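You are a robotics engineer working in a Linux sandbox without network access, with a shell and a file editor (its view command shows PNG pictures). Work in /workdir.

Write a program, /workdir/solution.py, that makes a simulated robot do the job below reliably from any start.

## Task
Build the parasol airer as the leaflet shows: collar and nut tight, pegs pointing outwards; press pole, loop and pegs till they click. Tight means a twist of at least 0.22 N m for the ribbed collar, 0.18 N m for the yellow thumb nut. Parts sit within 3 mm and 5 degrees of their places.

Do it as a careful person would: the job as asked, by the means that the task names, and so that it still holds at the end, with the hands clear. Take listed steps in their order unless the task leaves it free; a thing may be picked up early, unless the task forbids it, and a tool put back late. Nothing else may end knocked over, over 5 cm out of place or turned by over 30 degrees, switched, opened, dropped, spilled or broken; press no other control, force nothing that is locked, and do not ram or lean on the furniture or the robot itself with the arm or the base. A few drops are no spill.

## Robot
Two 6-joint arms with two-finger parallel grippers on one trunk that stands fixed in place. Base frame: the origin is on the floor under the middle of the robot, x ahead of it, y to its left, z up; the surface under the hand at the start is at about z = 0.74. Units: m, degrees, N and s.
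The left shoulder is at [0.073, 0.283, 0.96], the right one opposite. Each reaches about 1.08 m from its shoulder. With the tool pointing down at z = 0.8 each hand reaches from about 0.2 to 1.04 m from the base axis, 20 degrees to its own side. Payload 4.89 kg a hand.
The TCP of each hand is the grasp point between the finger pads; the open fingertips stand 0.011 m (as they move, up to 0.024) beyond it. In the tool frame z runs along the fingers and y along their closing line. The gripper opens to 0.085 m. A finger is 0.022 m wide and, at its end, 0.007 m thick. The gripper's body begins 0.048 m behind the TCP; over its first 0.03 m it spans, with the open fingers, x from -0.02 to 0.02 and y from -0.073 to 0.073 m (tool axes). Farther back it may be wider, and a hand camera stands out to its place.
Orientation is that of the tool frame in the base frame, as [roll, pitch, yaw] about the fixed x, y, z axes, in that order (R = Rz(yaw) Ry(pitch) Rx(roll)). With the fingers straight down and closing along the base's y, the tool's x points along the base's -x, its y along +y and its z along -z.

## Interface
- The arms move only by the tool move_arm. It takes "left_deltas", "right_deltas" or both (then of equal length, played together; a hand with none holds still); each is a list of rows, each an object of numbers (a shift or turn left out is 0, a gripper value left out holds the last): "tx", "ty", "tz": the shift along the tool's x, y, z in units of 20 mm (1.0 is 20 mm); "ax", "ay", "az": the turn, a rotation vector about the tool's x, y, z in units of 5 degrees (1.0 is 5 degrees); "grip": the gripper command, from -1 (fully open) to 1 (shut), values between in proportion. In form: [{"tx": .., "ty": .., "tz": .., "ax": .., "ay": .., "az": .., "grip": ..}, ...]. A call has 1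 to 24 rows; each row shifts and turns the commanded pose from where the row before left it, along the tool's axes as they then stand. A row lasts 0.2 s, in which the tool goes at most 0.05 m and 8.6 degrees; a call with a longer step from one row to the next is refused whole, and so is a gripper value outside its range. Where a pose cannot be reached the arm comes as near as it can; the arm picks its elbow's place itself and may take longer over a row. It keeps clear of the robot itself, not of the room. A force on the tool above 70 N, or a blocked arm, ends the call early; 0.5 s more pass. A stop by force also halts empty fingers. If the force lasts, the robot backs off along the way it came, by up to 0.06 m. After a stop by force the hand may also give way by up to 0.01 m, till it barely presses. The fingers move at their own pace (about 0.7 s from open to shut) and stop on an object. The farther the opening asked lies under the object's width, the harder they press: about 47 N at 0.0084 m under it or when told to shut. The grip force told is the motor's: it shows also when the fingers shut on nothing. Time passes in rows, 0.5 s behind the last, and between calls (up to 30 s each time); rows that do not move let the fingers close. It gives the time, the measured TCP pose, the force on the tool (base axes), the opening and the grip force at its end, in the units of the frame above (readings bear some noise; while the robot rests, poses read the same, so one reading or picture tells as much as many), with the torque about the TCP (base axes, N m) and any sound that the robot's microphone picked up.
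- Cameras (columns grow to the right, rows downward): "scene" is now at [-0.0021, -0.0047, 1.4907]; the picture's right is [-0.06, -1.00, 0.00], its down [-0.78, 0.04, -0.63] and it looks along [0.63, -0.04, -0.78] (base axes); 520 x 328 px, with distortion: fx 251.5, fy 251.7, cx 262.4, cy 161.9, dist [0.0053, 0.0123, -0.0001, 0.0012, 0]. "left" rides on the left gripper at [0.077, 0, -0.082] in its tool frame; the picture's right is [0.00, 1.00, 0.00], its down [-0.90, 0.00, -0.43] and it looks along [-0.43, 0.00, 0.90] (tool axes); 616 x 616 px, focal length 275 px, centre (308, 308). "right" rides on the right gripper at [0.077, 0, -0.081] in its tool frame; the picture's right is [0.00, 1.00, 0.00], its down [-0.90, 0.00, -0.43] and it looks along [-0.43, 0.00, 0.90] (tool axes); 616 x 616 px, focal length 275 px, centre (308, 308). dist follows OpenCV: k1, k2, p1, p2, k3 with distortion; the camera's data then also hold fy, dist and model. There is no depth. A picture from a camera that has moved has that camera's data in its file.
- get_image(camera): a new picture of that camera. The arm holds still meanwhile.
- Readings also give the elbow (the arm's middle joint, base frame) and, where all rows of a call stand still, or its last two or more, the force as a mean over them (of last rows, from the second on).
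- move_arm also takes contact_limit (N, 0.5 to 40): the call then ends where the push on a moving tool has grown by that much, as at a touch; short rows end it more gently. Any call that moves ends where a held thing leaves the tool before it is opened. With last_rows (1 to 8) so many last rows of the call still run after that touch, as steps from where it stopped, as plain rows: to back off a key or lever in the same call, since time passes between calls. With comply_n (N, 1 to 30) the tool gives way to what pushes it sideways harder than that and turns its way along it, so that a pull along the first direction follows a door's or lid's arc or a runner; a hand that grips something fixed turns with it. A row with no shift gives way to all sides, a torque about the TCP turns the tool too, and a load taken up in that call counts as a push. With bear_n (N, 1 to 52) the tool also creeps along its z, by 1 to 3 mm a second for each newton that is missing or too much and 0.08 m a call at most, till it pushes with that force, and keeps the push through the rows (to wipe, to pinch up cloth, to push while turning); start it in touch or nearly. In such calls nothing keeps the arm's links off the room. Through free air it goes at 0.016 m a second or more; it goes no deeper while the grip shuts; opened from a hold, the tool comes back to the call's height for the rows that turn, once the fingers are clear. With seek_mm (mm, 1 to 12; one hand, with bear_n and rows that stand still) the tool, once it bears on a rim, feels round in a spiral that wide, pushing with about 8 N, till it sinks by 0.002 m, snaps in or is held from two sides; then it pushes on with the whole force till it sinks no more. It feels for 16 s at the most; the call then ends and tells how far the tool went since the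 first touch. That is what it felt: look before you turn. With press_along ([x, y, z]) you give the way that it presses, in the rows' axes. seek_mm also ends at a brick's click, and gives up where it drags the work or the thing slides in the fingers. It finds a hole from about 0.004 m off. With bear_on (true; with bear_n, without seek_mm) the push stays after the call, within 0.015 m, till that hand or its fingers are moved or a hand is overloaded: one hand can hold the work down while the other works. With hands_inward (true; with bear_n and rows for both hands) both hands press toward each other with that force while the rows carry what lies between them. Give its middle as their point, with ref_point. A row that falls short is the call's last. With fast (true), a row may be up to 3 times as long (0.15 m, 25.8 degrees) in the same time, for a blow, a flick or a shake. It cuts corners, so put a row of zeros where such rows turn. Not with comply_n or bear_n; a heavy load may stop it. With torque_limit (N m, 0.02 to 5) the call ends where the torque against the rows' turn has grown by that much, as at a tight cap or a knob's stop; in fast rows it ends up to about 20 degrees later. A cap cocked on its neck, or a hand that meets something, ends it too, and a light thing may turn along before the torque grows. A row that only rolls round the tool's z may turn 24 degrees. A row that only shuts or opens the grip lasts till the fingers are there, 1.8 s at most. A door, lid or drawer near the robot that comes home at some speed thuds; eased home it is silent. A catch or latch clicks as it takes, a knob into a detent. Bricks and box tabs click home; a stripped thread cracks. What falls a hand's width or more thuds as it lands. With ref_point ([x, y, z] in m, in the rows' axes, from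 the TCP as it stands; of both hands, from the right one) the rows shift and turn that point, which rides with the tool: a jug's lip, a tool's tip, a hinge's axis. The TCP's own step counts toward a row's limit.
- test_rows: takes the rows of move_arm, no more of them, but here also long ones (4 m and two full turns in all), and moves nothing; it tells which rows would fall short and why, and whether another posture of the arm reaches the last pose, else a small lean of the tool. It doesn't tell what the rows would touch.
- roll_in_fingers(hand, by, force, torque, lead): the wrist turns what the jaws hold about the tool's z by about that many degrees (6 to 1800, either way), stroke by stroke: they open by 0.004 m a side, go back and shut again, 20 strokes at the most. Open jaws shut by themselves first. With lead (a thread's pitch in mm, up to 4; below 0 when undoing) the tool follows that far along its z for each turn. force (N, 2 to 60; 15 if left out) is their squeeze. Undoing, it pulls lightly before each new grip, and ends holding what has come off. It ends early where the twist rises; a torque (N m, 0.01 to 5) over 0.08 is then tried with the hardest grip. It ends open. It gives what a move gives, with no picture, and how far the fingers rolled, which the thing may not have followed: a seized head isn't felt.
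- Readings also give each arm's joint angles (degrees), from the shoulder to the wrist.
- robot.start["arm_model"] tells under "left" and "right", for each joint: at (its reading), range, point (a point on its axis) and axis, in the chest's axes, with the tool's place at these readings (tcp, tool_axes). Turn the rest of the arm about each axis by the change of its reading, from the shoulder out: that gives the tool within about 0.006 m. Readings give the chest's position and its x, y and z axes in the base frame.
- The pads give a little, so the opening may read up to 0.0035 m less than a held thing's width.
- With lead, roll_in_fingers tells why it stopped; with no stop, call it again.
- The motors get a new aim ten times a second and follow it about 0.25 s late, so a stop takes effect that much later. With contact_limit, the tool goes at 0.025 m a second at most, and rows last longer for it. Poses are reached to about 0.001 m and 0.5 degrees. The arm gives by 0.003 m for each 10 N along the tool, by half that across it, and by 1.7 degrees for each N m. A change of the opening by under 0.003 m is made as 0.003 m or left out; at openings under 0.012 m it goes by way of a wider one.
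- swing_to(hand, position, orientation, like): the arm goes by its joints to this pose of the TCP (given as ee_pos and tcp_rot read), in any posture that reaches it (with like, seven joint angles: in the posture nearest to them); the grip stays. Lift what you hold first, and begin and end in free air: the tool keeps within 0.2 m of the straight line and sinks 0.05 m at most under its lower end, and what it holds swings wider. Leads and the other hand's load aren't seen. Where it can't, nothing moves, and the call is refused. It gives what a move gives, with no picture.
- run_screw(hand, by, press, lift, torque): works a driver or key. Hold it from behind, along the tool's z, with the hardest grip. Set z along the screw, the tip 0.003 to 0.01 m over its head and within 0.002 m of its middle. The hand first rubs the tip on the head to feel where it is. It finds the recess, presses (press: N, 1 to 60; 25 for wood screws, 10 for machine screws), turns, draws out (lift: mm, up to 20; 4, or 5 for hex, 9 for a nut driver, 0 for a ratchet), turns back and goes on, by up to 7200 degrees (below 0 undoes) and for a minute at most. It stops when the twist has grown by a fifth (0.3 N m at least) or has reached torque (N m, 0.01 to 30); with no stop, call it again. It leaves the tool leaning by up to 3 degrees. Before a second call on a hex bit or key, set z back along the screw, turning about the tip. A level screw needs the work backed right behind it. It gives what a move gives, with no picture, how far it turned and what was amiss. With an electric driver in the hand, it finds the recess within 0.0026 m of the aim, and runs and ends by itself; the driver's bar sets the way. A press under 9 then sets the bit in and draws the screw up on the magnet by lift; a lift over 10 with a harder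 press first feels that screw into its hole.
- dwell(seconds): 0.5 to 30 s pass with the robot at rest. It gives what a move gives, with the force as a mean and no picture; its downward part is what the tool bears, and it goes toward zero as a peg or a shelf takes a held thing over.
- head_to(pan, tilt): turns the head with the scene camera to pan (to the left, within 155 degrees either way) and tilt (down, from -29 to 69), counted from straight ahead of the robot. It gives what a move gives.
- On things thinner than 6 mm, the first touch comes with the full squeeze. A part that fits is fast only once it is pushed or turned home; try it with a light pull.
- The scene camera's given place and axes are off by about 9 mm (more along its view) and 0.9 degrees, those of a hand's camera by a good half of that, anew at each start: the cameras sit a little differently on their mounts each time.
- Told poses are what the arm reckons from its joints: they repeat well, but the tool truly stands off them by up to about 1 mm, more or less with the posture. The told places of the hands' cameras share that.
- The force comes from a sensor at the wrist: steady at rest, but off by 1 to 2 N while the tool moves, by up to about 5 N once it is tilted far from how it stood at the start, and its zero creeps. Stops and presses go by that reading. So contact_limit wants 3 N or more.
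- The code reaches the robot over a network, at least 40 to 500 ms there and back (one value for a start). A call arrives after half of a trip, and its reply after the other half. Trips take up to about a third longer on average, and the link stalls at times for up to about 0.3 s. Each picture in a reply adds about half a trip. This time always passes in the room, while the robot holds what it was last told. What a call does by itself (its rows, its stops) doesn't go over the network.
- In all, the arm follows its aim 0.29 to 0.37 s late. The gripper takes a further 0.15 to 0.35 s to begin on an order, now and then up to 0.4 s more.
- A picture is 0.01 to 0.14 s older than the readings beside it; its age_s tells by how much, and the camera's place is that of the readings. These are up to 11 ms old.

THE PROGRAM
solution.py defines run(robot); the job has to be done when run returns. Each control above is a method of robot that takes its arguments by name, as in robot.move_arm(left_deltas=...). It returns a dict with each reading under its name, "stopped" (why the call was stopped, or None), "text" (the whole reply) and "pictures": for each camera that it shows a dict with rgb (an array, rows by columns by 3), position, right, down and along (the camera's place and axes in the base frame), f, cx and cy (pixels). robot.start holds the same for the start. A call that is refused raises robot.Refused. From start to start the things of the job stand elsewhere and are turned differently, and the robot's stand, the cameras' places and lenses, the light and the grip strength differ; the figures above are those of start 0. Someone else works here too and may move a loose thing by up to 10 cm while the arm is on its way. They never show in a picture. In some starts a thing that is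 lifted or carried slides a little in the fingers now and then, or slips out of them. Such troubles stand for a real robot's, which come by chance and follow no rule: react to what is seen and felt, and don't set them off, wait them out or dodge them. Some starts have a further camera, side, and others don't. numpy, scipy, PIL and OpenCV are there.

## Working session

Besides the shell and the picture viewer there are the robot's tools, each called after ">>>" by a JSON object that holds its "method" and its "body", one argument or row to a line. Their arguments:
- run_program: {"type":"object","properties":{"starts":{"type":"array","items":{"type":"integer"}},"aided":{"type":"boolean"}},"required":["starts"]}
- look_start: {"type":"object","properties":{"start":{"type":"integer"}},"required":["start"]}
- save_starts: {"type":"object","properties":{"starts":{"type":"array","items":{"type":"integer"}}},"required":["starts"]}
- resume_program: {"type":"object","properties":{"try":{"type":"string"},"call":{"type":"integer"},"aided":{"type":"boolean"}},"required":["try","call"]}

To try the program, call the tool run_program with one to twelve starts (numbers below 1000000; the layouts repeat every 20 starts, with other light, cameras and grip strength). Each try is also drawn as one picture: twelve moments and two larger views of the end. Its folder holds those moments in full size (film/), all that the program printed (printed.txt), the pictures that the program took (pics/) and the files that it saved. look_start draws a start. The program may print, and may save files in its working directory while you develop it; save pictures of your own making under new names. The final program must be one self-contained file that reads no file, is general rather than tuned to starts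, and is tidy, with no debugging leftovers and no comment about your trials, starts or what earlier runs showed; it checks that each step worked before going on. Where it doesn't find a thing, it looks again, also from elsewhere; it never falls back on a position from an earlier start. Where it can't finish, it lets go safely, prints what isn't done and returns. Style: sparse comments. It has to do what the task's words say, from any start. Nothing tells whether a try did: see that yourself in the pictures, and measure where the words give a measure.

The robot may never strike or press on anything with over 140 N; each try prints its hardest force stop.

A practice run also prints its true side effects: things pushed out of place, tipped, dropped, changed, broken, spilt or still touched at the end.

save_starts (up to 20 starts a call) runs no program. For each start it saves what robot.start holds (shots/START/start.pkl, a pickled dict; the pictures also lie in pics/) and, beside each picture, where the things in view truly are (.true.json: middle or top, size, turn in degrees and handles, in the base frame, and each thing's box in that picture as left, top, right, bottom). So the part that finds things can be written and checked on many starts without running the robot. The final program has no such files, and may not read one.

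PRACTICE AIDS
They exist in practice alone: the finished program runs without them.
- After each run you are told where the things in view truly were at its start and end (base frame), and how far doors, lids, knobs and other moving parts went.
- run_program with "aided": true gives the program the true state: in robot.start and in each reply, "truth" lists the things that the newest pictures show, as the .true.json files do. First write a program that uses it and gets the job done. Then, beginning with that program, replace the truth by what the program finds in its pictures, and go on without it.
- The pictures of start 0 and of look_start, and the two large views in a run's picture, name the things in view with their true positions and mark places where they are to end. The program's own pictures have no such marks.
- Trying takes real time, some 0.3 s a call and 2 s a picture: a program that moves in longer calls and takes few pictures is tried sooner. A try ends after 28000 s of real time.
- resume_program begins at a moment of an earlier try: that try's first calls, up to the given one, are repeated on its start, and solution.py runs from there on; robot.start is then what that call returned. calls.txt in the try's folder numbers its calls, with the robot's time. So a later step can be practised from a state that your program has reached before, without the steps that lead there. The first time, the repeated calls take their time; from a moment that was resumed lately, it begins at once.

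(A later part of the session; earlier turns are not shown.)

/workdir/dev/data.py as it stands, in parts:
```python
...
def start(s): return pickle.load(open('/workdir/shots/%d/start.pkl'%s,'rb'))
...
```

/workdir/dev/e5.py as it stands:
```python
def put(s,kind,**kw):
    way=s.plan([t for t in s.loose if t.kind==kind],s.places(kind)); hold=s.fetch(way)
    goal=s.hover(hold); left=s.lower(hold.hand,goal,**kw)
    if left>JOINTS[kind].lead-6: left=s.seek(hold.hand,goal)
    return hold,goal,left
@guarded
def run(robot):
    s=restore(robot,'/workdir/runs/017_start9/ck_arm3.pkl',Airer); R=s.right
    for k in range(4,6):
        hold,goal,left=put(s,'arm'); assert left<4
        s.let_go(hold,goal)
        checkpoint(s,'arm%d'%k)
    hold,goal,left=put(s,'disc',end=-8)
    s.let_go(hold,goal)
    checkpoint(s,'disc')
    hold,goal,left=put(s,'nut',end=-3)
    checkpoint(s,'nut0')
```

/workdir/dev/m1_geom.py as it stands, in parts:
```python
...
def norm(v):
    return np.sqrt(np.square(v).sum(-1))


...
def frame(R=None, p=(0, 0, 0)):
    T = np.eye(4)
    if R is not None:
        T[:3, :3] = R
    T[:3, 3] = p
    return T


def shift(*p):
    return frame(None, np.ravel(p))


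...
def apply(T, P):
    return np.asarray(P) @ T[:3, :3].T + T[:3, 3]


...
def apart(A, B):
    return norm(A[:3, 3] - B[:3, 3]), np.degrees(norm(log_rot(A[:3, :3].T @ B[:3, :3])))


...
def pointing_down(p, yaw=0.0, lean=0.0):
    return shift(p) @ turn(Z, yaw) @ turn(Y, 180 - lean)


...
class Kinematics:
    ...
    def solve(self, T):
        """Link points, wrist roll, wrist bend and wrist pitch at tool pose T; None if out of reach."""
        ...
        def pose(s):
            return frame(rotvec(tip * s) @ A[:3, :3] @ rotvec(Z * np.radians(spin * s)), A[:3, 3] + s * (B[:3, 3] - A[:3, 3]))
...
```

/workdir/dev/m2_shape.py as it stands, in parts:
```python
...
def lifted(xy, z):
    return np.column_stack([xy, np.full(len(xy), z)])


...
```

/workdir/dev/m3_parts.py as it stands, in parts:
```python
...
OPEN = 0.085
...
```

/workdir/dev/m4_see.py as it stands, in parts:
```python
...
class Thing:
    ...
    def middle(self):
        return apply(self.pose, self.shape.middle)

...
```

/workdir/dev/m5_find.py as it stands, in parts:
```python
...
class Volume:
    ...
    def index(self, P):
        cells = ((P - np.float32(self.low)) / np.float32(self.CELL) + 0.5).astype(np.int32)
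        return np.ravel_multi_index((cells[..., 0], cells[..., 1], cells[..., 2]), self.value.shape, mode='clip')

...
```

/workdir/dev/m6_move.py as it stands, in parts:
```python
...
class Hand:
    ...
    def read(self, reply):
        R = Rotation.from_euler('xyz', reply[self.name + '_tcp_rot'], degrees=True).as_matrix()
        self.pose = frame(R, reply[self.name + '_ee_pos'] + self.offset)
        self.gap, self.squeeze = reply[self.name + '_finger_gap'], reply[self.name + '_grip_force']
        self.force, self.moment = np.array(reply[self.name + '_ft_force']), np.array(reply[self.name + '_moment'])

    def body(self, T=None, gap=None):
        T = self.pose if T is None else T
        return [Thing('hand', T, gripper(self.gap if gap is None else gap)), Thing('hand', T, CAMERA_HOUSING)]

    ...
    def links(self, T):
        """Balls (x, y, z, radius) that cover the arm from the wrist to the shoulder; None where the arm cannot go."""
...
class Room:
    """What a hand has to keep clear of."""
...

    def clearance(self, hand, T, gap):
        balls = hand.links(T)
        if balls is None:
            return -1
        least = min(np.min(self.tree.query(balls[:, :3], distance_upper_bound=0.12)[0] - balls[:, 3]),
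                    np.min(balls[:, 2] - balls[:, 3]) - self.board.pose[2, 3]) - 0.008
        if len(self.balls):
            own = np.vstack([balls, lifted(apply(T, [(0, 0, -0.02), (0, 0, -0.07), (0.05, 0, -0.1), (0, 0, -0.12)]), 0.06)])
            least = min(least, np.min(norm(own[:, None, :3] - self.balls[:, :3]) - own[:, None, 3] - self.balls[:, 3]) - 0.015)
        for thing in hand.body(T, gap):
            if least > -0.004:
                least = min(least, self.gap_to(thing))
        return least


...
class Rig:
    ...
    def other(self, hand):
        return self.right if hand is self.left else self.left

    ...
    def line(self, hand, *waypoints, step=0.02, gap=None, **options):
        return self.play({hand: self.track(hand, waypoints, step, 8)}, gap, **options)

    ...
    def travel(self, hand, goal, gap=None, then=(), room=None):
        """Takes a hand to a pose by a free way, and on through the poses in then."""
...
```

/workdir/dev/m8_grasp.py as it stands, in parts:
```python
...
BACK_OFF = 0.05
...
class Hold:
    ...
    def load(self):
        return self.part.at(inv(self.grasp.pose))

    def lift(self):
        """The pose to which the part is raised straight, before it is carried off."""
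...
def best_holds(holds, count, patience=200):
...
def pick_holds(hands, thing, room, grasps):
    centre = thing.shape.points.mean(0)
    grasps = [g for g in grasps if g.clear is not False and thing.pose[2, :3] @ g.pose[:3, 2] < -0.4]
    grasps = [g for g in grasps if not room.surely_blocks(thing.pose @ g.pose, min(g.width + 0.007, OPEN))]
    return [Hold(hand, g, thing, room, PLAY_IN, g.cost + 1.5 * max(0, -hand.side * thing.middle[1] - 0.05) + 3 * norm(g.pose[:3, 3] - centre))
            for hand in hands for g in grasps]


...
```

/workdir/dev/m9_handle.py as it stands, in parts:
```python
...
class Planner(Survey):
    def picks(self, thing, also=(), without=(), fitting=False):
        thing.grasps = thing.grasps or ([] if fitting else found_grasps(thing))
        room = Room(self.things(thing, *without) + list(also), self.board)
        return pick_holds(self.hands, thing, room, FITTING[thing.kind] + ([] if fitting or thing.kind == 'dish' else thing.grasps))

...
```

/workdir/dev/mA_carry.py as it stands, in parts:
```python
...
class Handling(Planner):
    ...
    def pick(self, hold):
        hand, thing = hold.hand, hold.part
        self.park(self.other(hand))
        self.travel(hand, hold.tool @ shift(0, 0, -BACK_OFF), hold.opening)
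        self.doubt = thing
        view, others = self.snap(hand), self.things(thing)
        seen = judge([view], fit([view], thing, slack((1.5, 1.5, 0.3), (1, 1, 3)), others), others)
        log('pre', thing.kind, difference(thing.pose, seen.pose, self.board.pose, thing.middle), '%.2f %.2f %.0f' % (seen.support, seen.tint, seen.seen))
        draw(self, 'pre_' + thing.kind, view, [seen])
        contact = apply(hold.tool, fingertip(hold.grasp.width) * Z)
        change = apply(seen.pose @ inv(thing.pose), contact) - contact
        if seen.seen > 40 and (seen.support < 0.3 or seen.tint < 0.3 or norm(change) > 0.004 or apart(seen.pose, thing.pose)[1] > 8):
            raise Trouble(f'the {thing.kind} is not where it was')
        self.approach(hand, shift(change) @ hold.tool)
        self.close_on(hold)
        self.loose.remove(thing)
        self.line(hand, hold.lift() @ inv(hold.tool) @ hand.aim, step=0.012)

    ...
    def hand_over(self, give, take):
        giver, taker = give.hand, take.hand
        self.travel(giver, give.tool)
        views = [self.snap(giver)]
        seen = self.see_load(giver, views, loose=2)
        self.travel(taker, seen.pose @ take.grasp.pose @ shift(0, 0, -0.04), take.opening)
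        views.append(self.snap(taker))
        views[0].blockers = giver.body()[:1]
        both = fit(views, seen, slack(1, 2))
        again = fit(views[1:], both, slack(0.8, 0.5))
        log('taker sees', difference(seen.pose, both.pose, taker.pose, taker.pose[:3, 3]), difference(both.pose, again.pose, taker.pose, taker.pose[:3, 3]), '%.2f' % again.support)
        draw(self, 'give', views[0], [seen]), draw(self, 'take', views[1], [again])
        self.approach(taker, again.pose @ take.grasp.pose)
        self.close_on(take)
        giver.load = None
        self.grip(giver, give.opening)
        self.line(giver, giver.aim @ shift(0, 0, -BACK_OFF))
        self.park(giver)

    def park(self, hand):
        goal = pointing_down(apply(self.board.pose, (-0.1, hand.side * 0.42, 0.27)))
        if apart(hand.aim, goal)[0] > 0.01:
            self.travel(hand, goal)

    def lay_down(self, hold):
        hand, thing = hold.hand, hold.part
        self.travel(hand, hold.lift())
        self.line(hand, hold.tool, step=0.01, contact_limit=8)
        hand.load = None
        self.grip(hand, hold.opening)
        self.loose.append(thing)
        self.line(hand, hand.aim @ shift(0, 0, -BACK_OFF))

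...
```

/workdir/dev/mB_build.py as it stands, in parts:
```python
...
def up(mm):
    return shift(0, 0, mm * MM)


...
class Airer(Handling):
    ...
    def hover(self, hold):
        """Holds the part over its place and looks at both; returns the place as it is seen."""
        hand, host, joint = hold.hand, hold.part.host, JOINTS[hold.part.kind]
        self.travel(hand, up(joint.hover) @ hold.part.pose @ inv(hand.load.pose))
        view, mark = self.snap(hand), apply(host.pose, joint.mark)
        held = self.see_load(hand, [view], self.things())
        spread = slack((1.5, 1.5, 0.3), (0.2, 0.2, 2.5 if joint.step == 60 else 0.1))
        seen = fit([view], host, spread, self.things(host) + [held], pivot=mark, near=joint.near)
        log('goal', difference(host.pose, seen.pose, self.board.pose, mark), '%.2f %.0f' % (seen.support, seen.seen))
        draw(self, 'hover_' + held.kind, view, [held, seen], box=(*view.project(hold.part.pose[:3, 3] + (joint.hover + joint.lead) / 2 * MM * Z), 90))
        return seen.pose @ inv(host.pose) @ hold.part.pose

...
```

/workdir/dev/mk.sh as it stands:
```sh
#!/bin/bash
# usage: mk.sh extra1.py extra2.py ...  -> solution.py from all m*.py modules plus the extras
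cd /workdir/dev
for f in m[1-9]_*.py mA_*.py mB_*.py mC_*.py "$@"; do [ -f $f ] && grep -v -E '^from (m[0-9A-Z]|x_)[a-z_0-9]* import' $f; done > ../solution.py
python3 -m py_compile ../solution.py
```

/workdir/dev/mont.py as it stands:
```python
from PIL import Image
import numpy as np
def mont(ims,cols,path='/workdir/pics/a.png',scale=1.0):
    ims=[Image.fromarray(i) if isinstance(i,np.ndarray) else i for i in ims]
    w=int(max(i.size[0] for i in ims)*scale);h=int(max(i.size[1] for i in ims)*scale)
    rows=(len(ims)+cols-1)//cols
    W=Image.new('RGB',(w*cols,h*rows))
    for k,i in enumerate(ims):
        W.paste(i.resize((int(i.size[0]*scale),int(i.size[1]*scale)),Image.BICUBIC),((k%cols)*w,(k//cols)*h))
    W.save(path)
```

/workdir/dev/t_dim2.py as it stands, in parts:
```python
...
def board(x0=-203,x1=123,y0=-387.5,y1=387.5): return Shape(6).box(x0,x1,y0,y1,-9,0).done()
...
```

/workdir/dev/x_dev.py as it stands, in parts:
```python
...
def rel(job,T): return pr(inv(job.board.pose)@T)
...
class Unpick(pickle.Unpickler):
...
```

```bash
cd /workdir/dev; python3 - <<'E'
from mont import mont
import pickle,cv2,numpy as np
ims=[]
for s in range(20):
    S=pickle.load(open('/workdir/shots/%d/start.pkl'%s,'rb')); im=np.ascontiguousarray(S['pictures']['scene']['rgb']).copy(); cv2.putText(im,str(s),(5,22),0,.8,(255,255,0),2); ims.append(im)
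    print(s,np.round(S['left_ee_pos'],2),np.round(S['right_ee_pos'],2),list(S['pictures']),end='; ')
mont(ims,4,scale=.78)
E
```

```text
0 [0.56 0.33 1.07] [ 0.67 -0.19  1.  ] ['scene', 'right', 'left']; 1 [0.58 0.41 1.03] [ 0.55 -0.11  1.05] ['scene', 'right', 'left']; 2 [0.5  0.57 1.  ] [ 0.56 -0.04  1.  ] ['scene', 'right', 'left']; 3 [0.54 0.46 1.09] [ 0.55 -0.1   1.04] ['scene', 'right', 'left']; 4 [0.61 0.35 1.04] [ 0.65 -0.23  1.09] ['scene', 'right', 'left']; 5 [0.52 0.22 1.05] [ 0.52 -0.21  1.06] ['scene', 'right', 'left']; 6 [0.59 0.43 1.09] [ 0.54 -0.15  1.02] ['scene', 'right', 'left']; 7 [0.64 0.48 1.08] [ 0.56 -0.06  1.01] ['scene', 'right', 'left']; 8 [0.65 0.44 1.04] [ 0.55 -0.09  1.09] ['scene', 'right', 'left']; 9 [0.62 0.5  1.02] [ 0.62 -0.2   1.04] ['scene', 'right', 'left']; 10 [0.51 0.35 1.04] [ 0.56 -0.05  1.05] ['scene', 'right', 'left']; 11 [0.5  0.34 1.04] [ 0.65 -0.14  1.01] ['scene', 'right', 'left']; 12 [0.48 0.43 1.03] [ 0.56 -0.03  1.1 ] ['scene', 'right', 'left']; 13 [0.58 0.3  1.07] [ 0.63 -0.12  1.05] ['scene', 'right', 'left']; 14 [0.68 0.31 1.05] [ 0.54 -0.16  1.07] ['scene', 'right', 'left']; 15 [0.51 0.4  1.03] [ 0.55 -0.1   1.09] ['scene', 'right', 'left']; 16 [0.57 0.45 1.02] [ 0.59 -0.08  1.06] ['scene', 'right', 'left']; 17 [0.67 0.4  1.  ] [ 0.6  -0.15  1.09] ['scene', 'right', 'left']; 18 [0.54 0.37 1.01] [ 0.54 -0.15  1.07] ['scene', 'right', 'left']; 19 [0.6  0.3  1.03] [ 0.6  -0.12  1.  ] ['scene', 'right', 'left']; 
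```

View /workdir/pics/a.png

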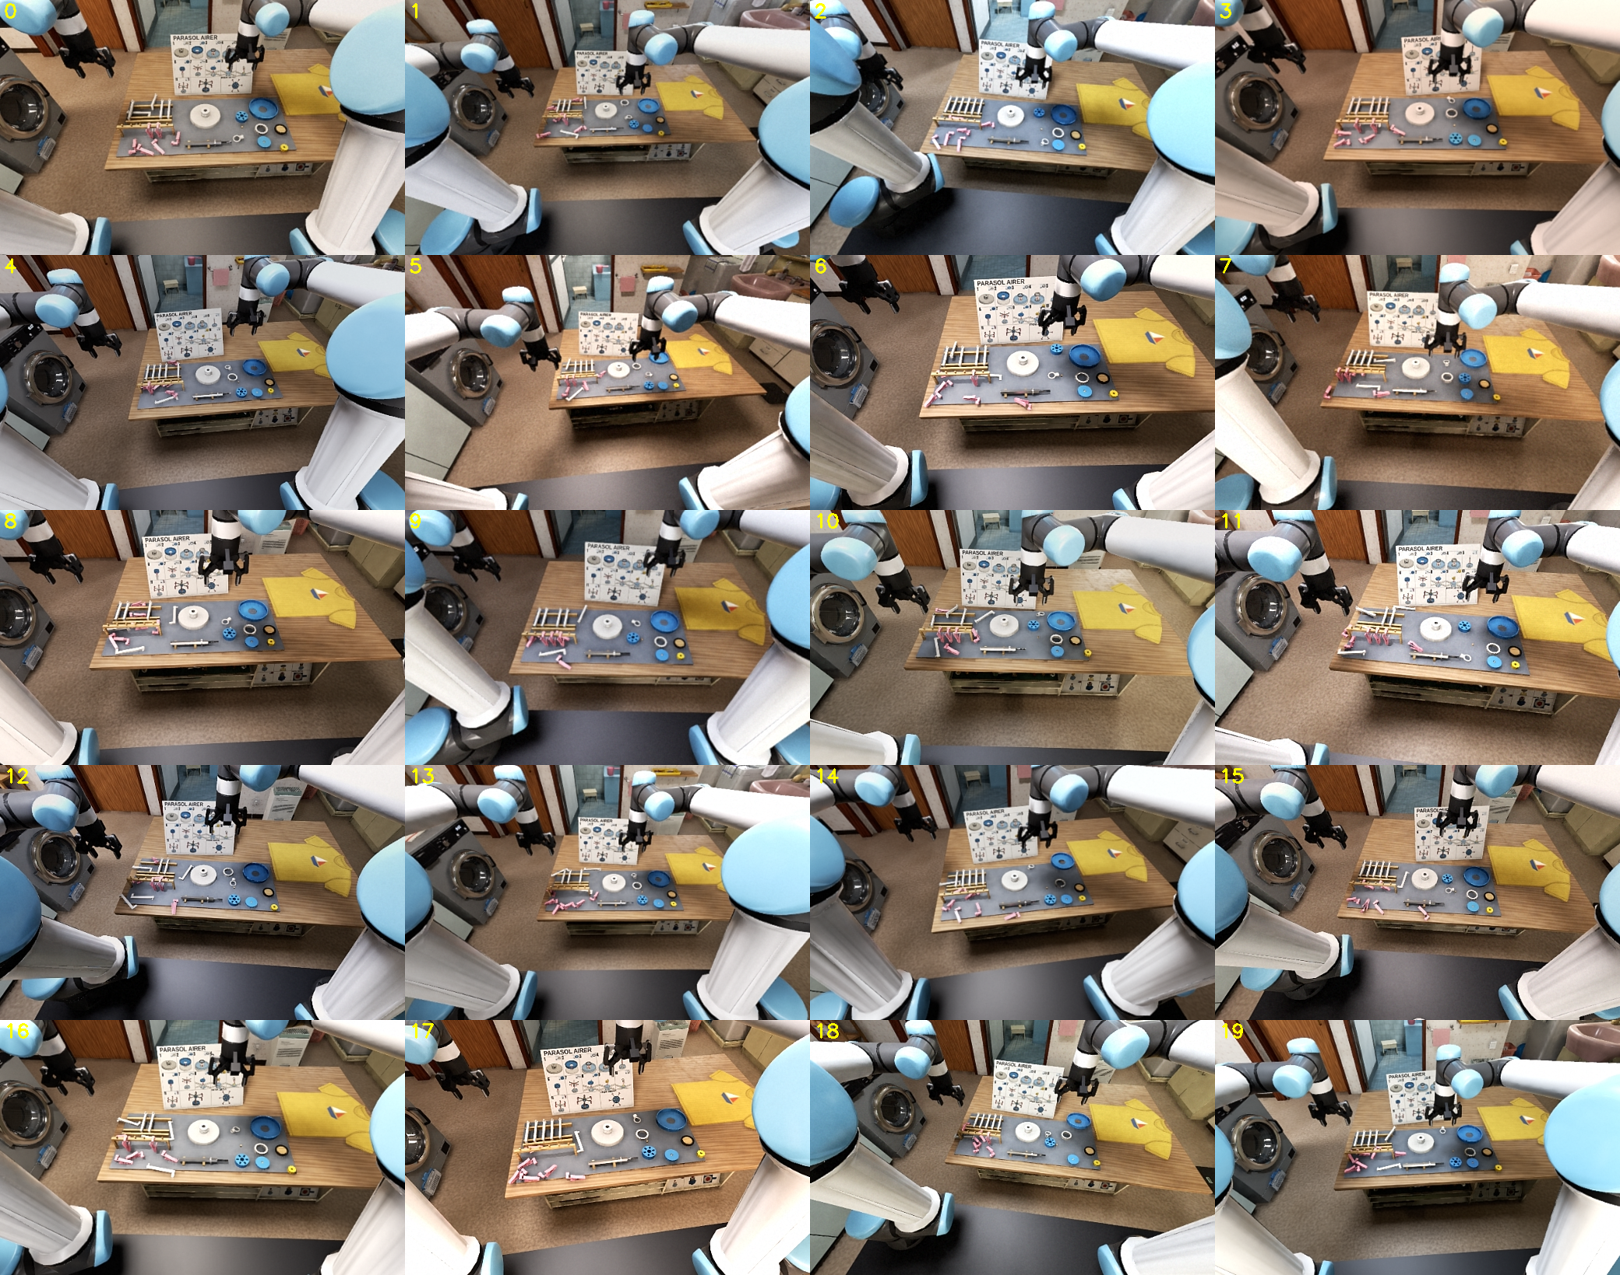

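```bash
cd /workdir/dev; python3 - <<'E'
s=open('mA_carry.py').read()
a=s.index('    def park(self'); b=s.index('    def lay_down')
s=s[:a]+'''    def make_room(self, hand, *poses):
        """Parks the other hand as far out as these poses of a hand need."""
        idle = self.other(hand)
        for out in (0.42, 0.52, 0.62, 0.7):
            goal = pointing_down(apply(self.board.pose, (-0.1, idle.side * out, 0.27)))
            room = Room(idle.body(goal), self.board, idle.links(goal))
            if all(room.arms_apart(hand.links(T), T) > 0.04 for T in poses):
                break
        if apart(idle.aim, goal)[0] > 0.01:
            self.travel(idle, goal)

'''+s[b:]
s=s.replace("        self.park(self.other(hand))\n","        self.make_room(hand, hold.tool, hold.tool @ shift(0, 0, -BACK_OFF))\n")
s=s.replace("        self.park(giver)\n","")
s=s.replace("        self.travel(giver, give.tool)\n","        self.make_room(giver, give.tool)\n        self.travel(giver, give.tool)\n")
s=s.replace("        self.travel(hand, hold.lift())\n        self.line(hand, hold.tool,","        self.make_room(hand, hold.tool)\n        self.travel(hand, hold.lift())\n        self.line(hand, hold.tool,")
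s=s.replace("seen.support < 0.3 or seen.tint < 0.3 or","seen.support < 0.33 or")
open('mA_carry.py','w').write(s)
s=open('mB_build.py').read()
s=s.replace("        self.travel(hand, up(joint.hover) @","        self.make_room(hand, hold.tool)\n        self.travel(hand, up(joint.hover) @")
open('mB_build.py','w').write(s)
s=open('m6_move.py').read()
a=s.index('        if len(self.balls):'); b=s.index('        for thing in hand.body(T, gap):')
s=s[:a]+"        least = min(least, self.arms_apart(balls, T) - 0.015)\n"+s[b:]
s=s.replace('''    def clearance(self, hand, T, gap):''','''    def arms_apart(self, links, T):
        own = np.vstack([links, lifted(apply(T, [(0, 0, -0.02), (0, 0, -0.07), (0.05, 0, -0.1), (0, 0, -0.12)]), 0.06)])
        return np.min(norm(own[:, None, :3] - self.balls[:, :3]) - own[:, None, 3] - self.balls[:, 3], initial=1)

    def clearance(self, hand, T, gap):''')
open('m6_move.py','w').write(s)
s=open('m8_grasp.py').read()
s=s.replace("g.cost + 1.5 * max(0, -hand.side * thing.middle[1] - 0.05) + 3 * norm(g.pose[:3, 3] - centre))","g.cost + 3 * max(0, -hand.side * thing.middle[1] - 0.05) + 8 * norm(g.pose[:3, 3] - centre))")
open('m8_grasp.py','w').write(s)
E
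./mk.sh x_dev.py e5.py; python3 mock.py; grep -v '^#' /tmp/log.txt | cut -c1-400 | grep -E 'plan|route|Error|Trouble'
```

```text
EXC Trouble('no free way for the right hand')
mock ok 3s
plan arm (133.1 119.7 9.6) (1.7 4.6 164.5) right 1.17 w10 o26 (110.0 126.9 35.9) (178.3 -4.6 -15.5) | right 1.54 w10 o20 (-36.3 22.1 204.4) (-180.0 0.0 -30.0)
plan arm (-149.6 196.9 4.8) (91.7 -1.0 105.4) right 2.21 w21 o37 (-168.0 306.1 30.9) (178.2 -20.0 -74.0) | right 0.86 w21 o35 (-102.0 253.0 164.8) (-135.0 0.0 -50.0) | left 1.04 w10 o24 (-18.0 227.0 135.2) (137.0 14.7 -34.8) | left 1.02 w10 o20 (-36.3 -19.1 199.3) (-180.0 0.0 30.0)
no route [array([0.02, 0.02]), array([-0.03,  0.02])] (550.1 31.7 999.1) (-179.9 -0.1 -30.1) (414.4 332.3 826.5) (178.2 -20.0 -74.0)
    way=s.plan([t for t in s.loose if t.kind==kind],s.places(kind)); hold=s.fetch(way)
    raise Trouble(f'no free way for the {hand.name} hand')
sol.Trouble: no free way for the right hand
```

```bash
cd /workdir/dev; tail -12 /tmp/log.txt | head -0; grep -A3 'w21' /tmp/log.txt | cut -c1-200 | tail -3; cat > /tmp/w.py <<'E'
import sys; sys.path.insert(0,'/workdir/dev')
from mock import *
job,n=Unpick(open('/workdir/runs/017_start9/ck_arm3.pkl','rb')).load(); job.__class__=Airer; O=job.board.pose[:3,3]; print(O)
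t=[t for t in job.loose if t.kind=='arm' and t.middle[0]<O[0]][0]
H=job.picks(t)
for hand in job.hands:
    for p in best_holds([h for h in H if h.hand is hand],3): print(hand.name,'%.1f w%.0f'%(p.cost,p.grasp.width*1000),rel(job,p.tool),{k:np.round(v,2) for k,v in hand.arm.solve(p.tool).items()})
T=job.board.pose@shift(-.168,.306,.08)@frame(Rotation.from_euler('xyz',[178.2,-20,-74],degrees=True).as_matrix())
for out in (.42,.52,.62,.7):
    g=pointing_down(apply(job.board.pose,(-.1,out,.27))); L=job.left.links(g); R=job.right.links(T)
    d=norm(R[:,None,:3]-L[:,:3])-R[:,None,3]-L[:,3]; print(out,d.min(),np.unravel_index(d.argmin(),d.shape),job.left.arm.solve(g)['elbow'])
E
python3 /tmp/w.py | cut -c1-330
```

```text
no route [array([0.02, 0.02]), array([-0.03,  0.02])] (550.1 31.7 999.1) (-179.9 -0.1 -30.1) (414.4 332.3 826.5) (178.2 -20.0 -74.0)
Traceback (most recent call last):
  File "solution.py", line 1858, in run
[0.59 0.01 0.75]
left 1.5 w12 (-169.3 292.5 29.1) (177.8 -40.0 -73.2) {'elbow': array([0.16, 0.48, 1.37]), 'p4': array([0.23, 0.52, 0.99]), 'p5': array([0.3 , 0.4 , 0.99]), 'w': array([0.38, 0.45, 0.96]), 'roll': np.float64(70.65), 'bend': np.float64(127.92), 'pitch': np.float64(-13.92)}
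left 1.6 w12 (-169.3 292.5 29.1) (-177.8 40.0 106.8) {'elbow': array([0.16, 0.48, 1.37]), 'p4': array([0.23, 0.52, 0.99]), 'p5': array([0.3 , 0.4 , 0.99]), 'w': array([0.38, 0.45, 0.96]), 'roll': np.float64(-109.35), 'bend': np.float64(127.92), 'pitch': np.float64(-13.92)}
left 1.6 w21 (-168.0 306.1 30.9) (178.2 -20.0 -74.0) {'elbow': array([0.13, 0.44, 1.38]), 'p4': array([0.26, 0.49, 1.01]), 'p5': array([0.31, 0.36, 1.01]), 'w': array([0.4 , 0.4 , 1.01]), 'roll': np.float64(85.97), 'bend': np.float64(109.84), 'pitch': np.float64(-3.06)}
right 2.2 w21 (-168.0 306.1 30.9) (178.2 -20.0 -74.0) {'elbow': array([ 0.27, -0.08,  1.11]), 'p4': array([0.47, 0.24, 1.03]), 'p5': array([0.35, 0.31, 1.03]), 'w': array([0.4 , 0.4 , 1.01]), 'roll': np.float64(45.33), 'bend': np.float64(103.32), 'pitch': np.float64(-15.14)}
right 2.4 w21 (-167.8 305.3 28.5) (178.2 -20.0 -74.0) {'elbow': array([ 0.27, -0.08,  1.12]), 'p4': array([0.47, 0.24, 1.03]), 'p5': array([0.35, 0.31, 1.03]), 'w': array([0.4, 0.4, 1. ]), 'roll': np.float64(45.37), 'bend': np.float64(103.33), 'pitch': np.float64(-15.14)}
right 2.4 w21 (-168.0 306.1 30.9) (-178.2 20.0 106.0) {'elbow': array([ 0.27, -0.08,  1.11]), 'p4': array([0.47, 0.24, 1.03]), 'p5': array([0.35, 0.31, 1.03]), 'w': array([0.4 , 0.4 , 1.01]), 'roll': np.float64(-134.67), 'bend': np.float64(103.32), 'pitch': np.float64(-15.14)}
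0.42 0.0458318555724397 (np.int64(4), np.int64(0)) [-0.01  0.4   1.38]
0.52 0.09280293584267131 (np.int64(4), np.int64(0)) [0.01 0.39 1.38]
0.62 0.1449120064431561 (np.int64(4), np.int64(8)) [0.05 0.41 1.38]
0.7 0.17791267597475902 (np.int64(8), np.int64(33)) [0.08 0.44 1.38]
```

```bash
cd /workdir/dev; python3 - <<'E'
s=open('mA_carry.py').read()
s=s.replace("if all(room.arms_apart(hand.links(T), T) > 0.04 for T in poses):","if not any(-1 < room.clearance(hand, shift(0, 0, z) @ T, OPEN) < 0.019 for T in poses for z in (0.07, 0.14, 0.22)):")
open('mA_carry.py','w').write(s)
s=open('m6_move.py').read()
a=s.index('    def arms_apart'); b=s.index('    def clearance(')
s=s[:a]+s[b:]
s=s.replace("        least = min(least, self.arms_apart(balls, T) - 0.015)\n","""        own = np.vstack([balls, lifted(apply(T, [(0, 0, -0.02), (0, 0, -0.07), (0.05, 0, -0.1), (0, 0, -0.12)]), 0.06)])
        least = np.min(norm(own[:, None, :3] - self.balls[:, :3]) - own[:, None, 3] - self.balls[:, 3] - 0.015, initial=least)
""")
open('m6_move.py','w').write(s)
E
./mk.sh x_dev.py e5.py; python3 mock.py; grep -v '^#' /tmp/log.txt | cut -c1-400 | grep -E 'plan|route|Error|Trouble'
```

```text
EXC Trouble('no free way for the left hand')
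mock ok 3s
plan arm (133.1 119.7 9.6) (1.7 4.6 164.5) right 1.17 w10 o26 (110.0 126.9 35.9) (178.3 -4.6 -15.5) | right 1.54 w10 o20 (-36.3 22.1 204.4) (-180.0 0.0 -30.0)
plan arm (-149.6 196.9 4.8) (91.7 -1.0 105.4) right 2.21 w21 o37 (-168.0 306.1 30.9) (178.2 -20.0 -74.0) | right 0.86 w21 o35 (-102.0 253.0 164.8) (-135.0 0.0 -50.0) | left 1.04 w10 o24 (-18.0 227.0 135.2) (137.0 14.7 -34.8) | left 1.02 w10 o20 (-36.3 -19.1 199.3) (-180.0 0.0 30.0)
no route [array([0.02, 0.02]), array([-0.04,  0.02])] (485.7 529.3 1018.7) (180.0 0.0 180.0) (485.6 429.3 1018.7) (180.0 0.0 180.0)
    way=s.plan([t for t in s.loose if t.kind==kind],s.places(kind)); hold=s.fetch(way)
    raise Trouble(f'no free way for the {hand.name} hand')
sol.Trouble: no free way for the left hand
```

```bash
cd /workdir; ls -la dev | head -100; wc -l dev/m*.py
```

```text
total 268
drwxr-xr-x 3 agent agent  4096 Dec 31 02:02 .
drwxr-xr-x 8 agent agent  4096 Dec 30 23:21 ..
-rw-r--r-- 1 agent agent  1186 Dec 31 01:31 cal_1.pkl
-rw-r--r-- 1 agent agent  1186 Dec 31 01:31 cal_10.pkl
-rw-r--r-- 1 agent agent  1186 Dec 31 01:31 cal_11.pkl
-rw-r--r-- 1 agent agent  1186 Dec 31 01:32 cal_12.pkl
-rw-r--r-- 1 agent agent  1186 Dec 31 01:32 cal_13.pkl
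-rw-r--r-- 1 agent agent  1186 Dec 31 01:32 cal_14.pkl
-rw-r--r-- 1 agent agent  1186 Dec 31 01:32 cal_15.pkl
-rw-r--r-- 1 agent agent  1186 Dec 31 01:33 cal_16.pkl
-rw-r--r-- 1 agent agent  1186 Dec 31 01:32 cal_2.pkl
-rw-r--r-- 1 agent agent  1186 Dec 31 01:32 cal_3.pkl
-rw-r--r-- 1 agent agent  1186 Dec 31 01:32 cal_4.pkl
-rw-r--r-- 1 agent agent  1186 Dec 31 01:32 cal_5.pkl
-rw-r--r-- 1 agent agent  1186 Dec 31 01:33 cal_6.pkl
-rw-r--r-- 1 agent agent  1186 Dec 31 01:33 cal_7.pkl
-rw-r--r-- 1 agent agent  1186 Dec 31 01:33 cal_8.pkl
-rw-r--r-- 1 agent agent  1186 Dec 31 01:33 cal_9.pkl
-rw-r--r-- 1 agent agent  2824 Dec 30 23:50 data.py
-rw-r--r-- 1 agent agent   930 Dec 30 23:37 e3.py
-rw-r--r-- 1 agent agent   304 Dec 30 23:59 e4.py
-rw-r--r-- 1 agent agent   645 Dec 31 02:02 e5.py
-rw-r--r-- 1 agent agent  1217 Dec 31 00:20 e6.py
drwxr-xr-x 2 agent agent  4096 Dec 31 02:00 lay
-rwxr-xr-x 1 agent agent   293 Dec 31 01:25 lg.sh
-rw-r--r-- 1 agent agent  5472 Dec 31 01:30 m1_geom.py
-rw-r--r-- 1 agent agent  7363 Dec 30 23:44 m2_shape.py
-rw-r--r-- 1 agent agent  5211 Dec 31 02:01 m3_parts.py
-rw-r--r-- 1 agent agent 12791 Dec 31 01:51 m4_see.py
-rw-r--r-- 1 agent agent 12694 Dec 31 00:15 m5_find.py
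-rw-r--r-- 1 agent agent 13914 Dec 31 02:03 m6_move.py
-rw-r--r-- 1 agent agent  2954 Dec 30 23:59 m7_survey.py
-rw-r--r-- 1 agent agent  9594 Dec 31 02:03 m8_grasp.py
-rw-r--r-- 1 agent agent  5979 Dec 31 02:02 m9_handle.py
-rw-r--r-- 1 agent agent  4969 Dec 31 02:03 mA_carry.py
-rw-r--r-- 1 agent agent  5674 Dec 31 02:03 mB_build.py
-rw-r--r-- 1 agent agent  1438 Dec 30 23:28 meas.py
-rwxr-xr-x 1 agent agent   303 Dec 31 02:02 mk.sh
-rw-r--r-- 1 agent agent  1973 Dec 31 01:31 mklay.py
-rw-r--r-- 1 agent agent  3006 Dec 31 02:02 mock.py
-rw-r--r-- 1 agent agent   491 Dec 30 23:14 mont.py
-rwxr-xr-x 1 agent agent   460 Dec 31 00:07 show.py
-rw-r--r-- 1 agent agent   809 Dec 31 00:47 t.py
-rw-r--r-- 1 agent agent  3485 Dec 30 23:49 t_dim2.py
-rw-r--r-- 1 agent agent  1242 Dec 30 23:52 t_find.py
-rw-r--r-- 1 agent agent  3607 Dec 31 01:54 t_plan.py
-rw-r--r-- 1 agent agent  1292 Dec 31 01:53 t_stuck.py
-rw-r--r-- 1 agent agent   921 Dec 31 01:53 t_why.py
-rw-r--r-- 1 agent agent  5461 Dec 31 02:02 x_dev.py
  168 dev/m1_geom.py
  150 dev/m2_shape.py
  120 dev/m3_parts.py
  264 dev/m4_see.py
  239 dev/m5_find.py
  286 dev/m6_move.py
   51 dev/m7_survey.py
  182 dev/m8_grasp.py
  106 dev/m9_handle.py
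   94 dev/mA_carry.py
  119 dev/mB_build.py
   27 dev/meas.py
   34 dev/mklay.py
   50 dev/mock.py
   10 dev/mont.py
 1900 total
```

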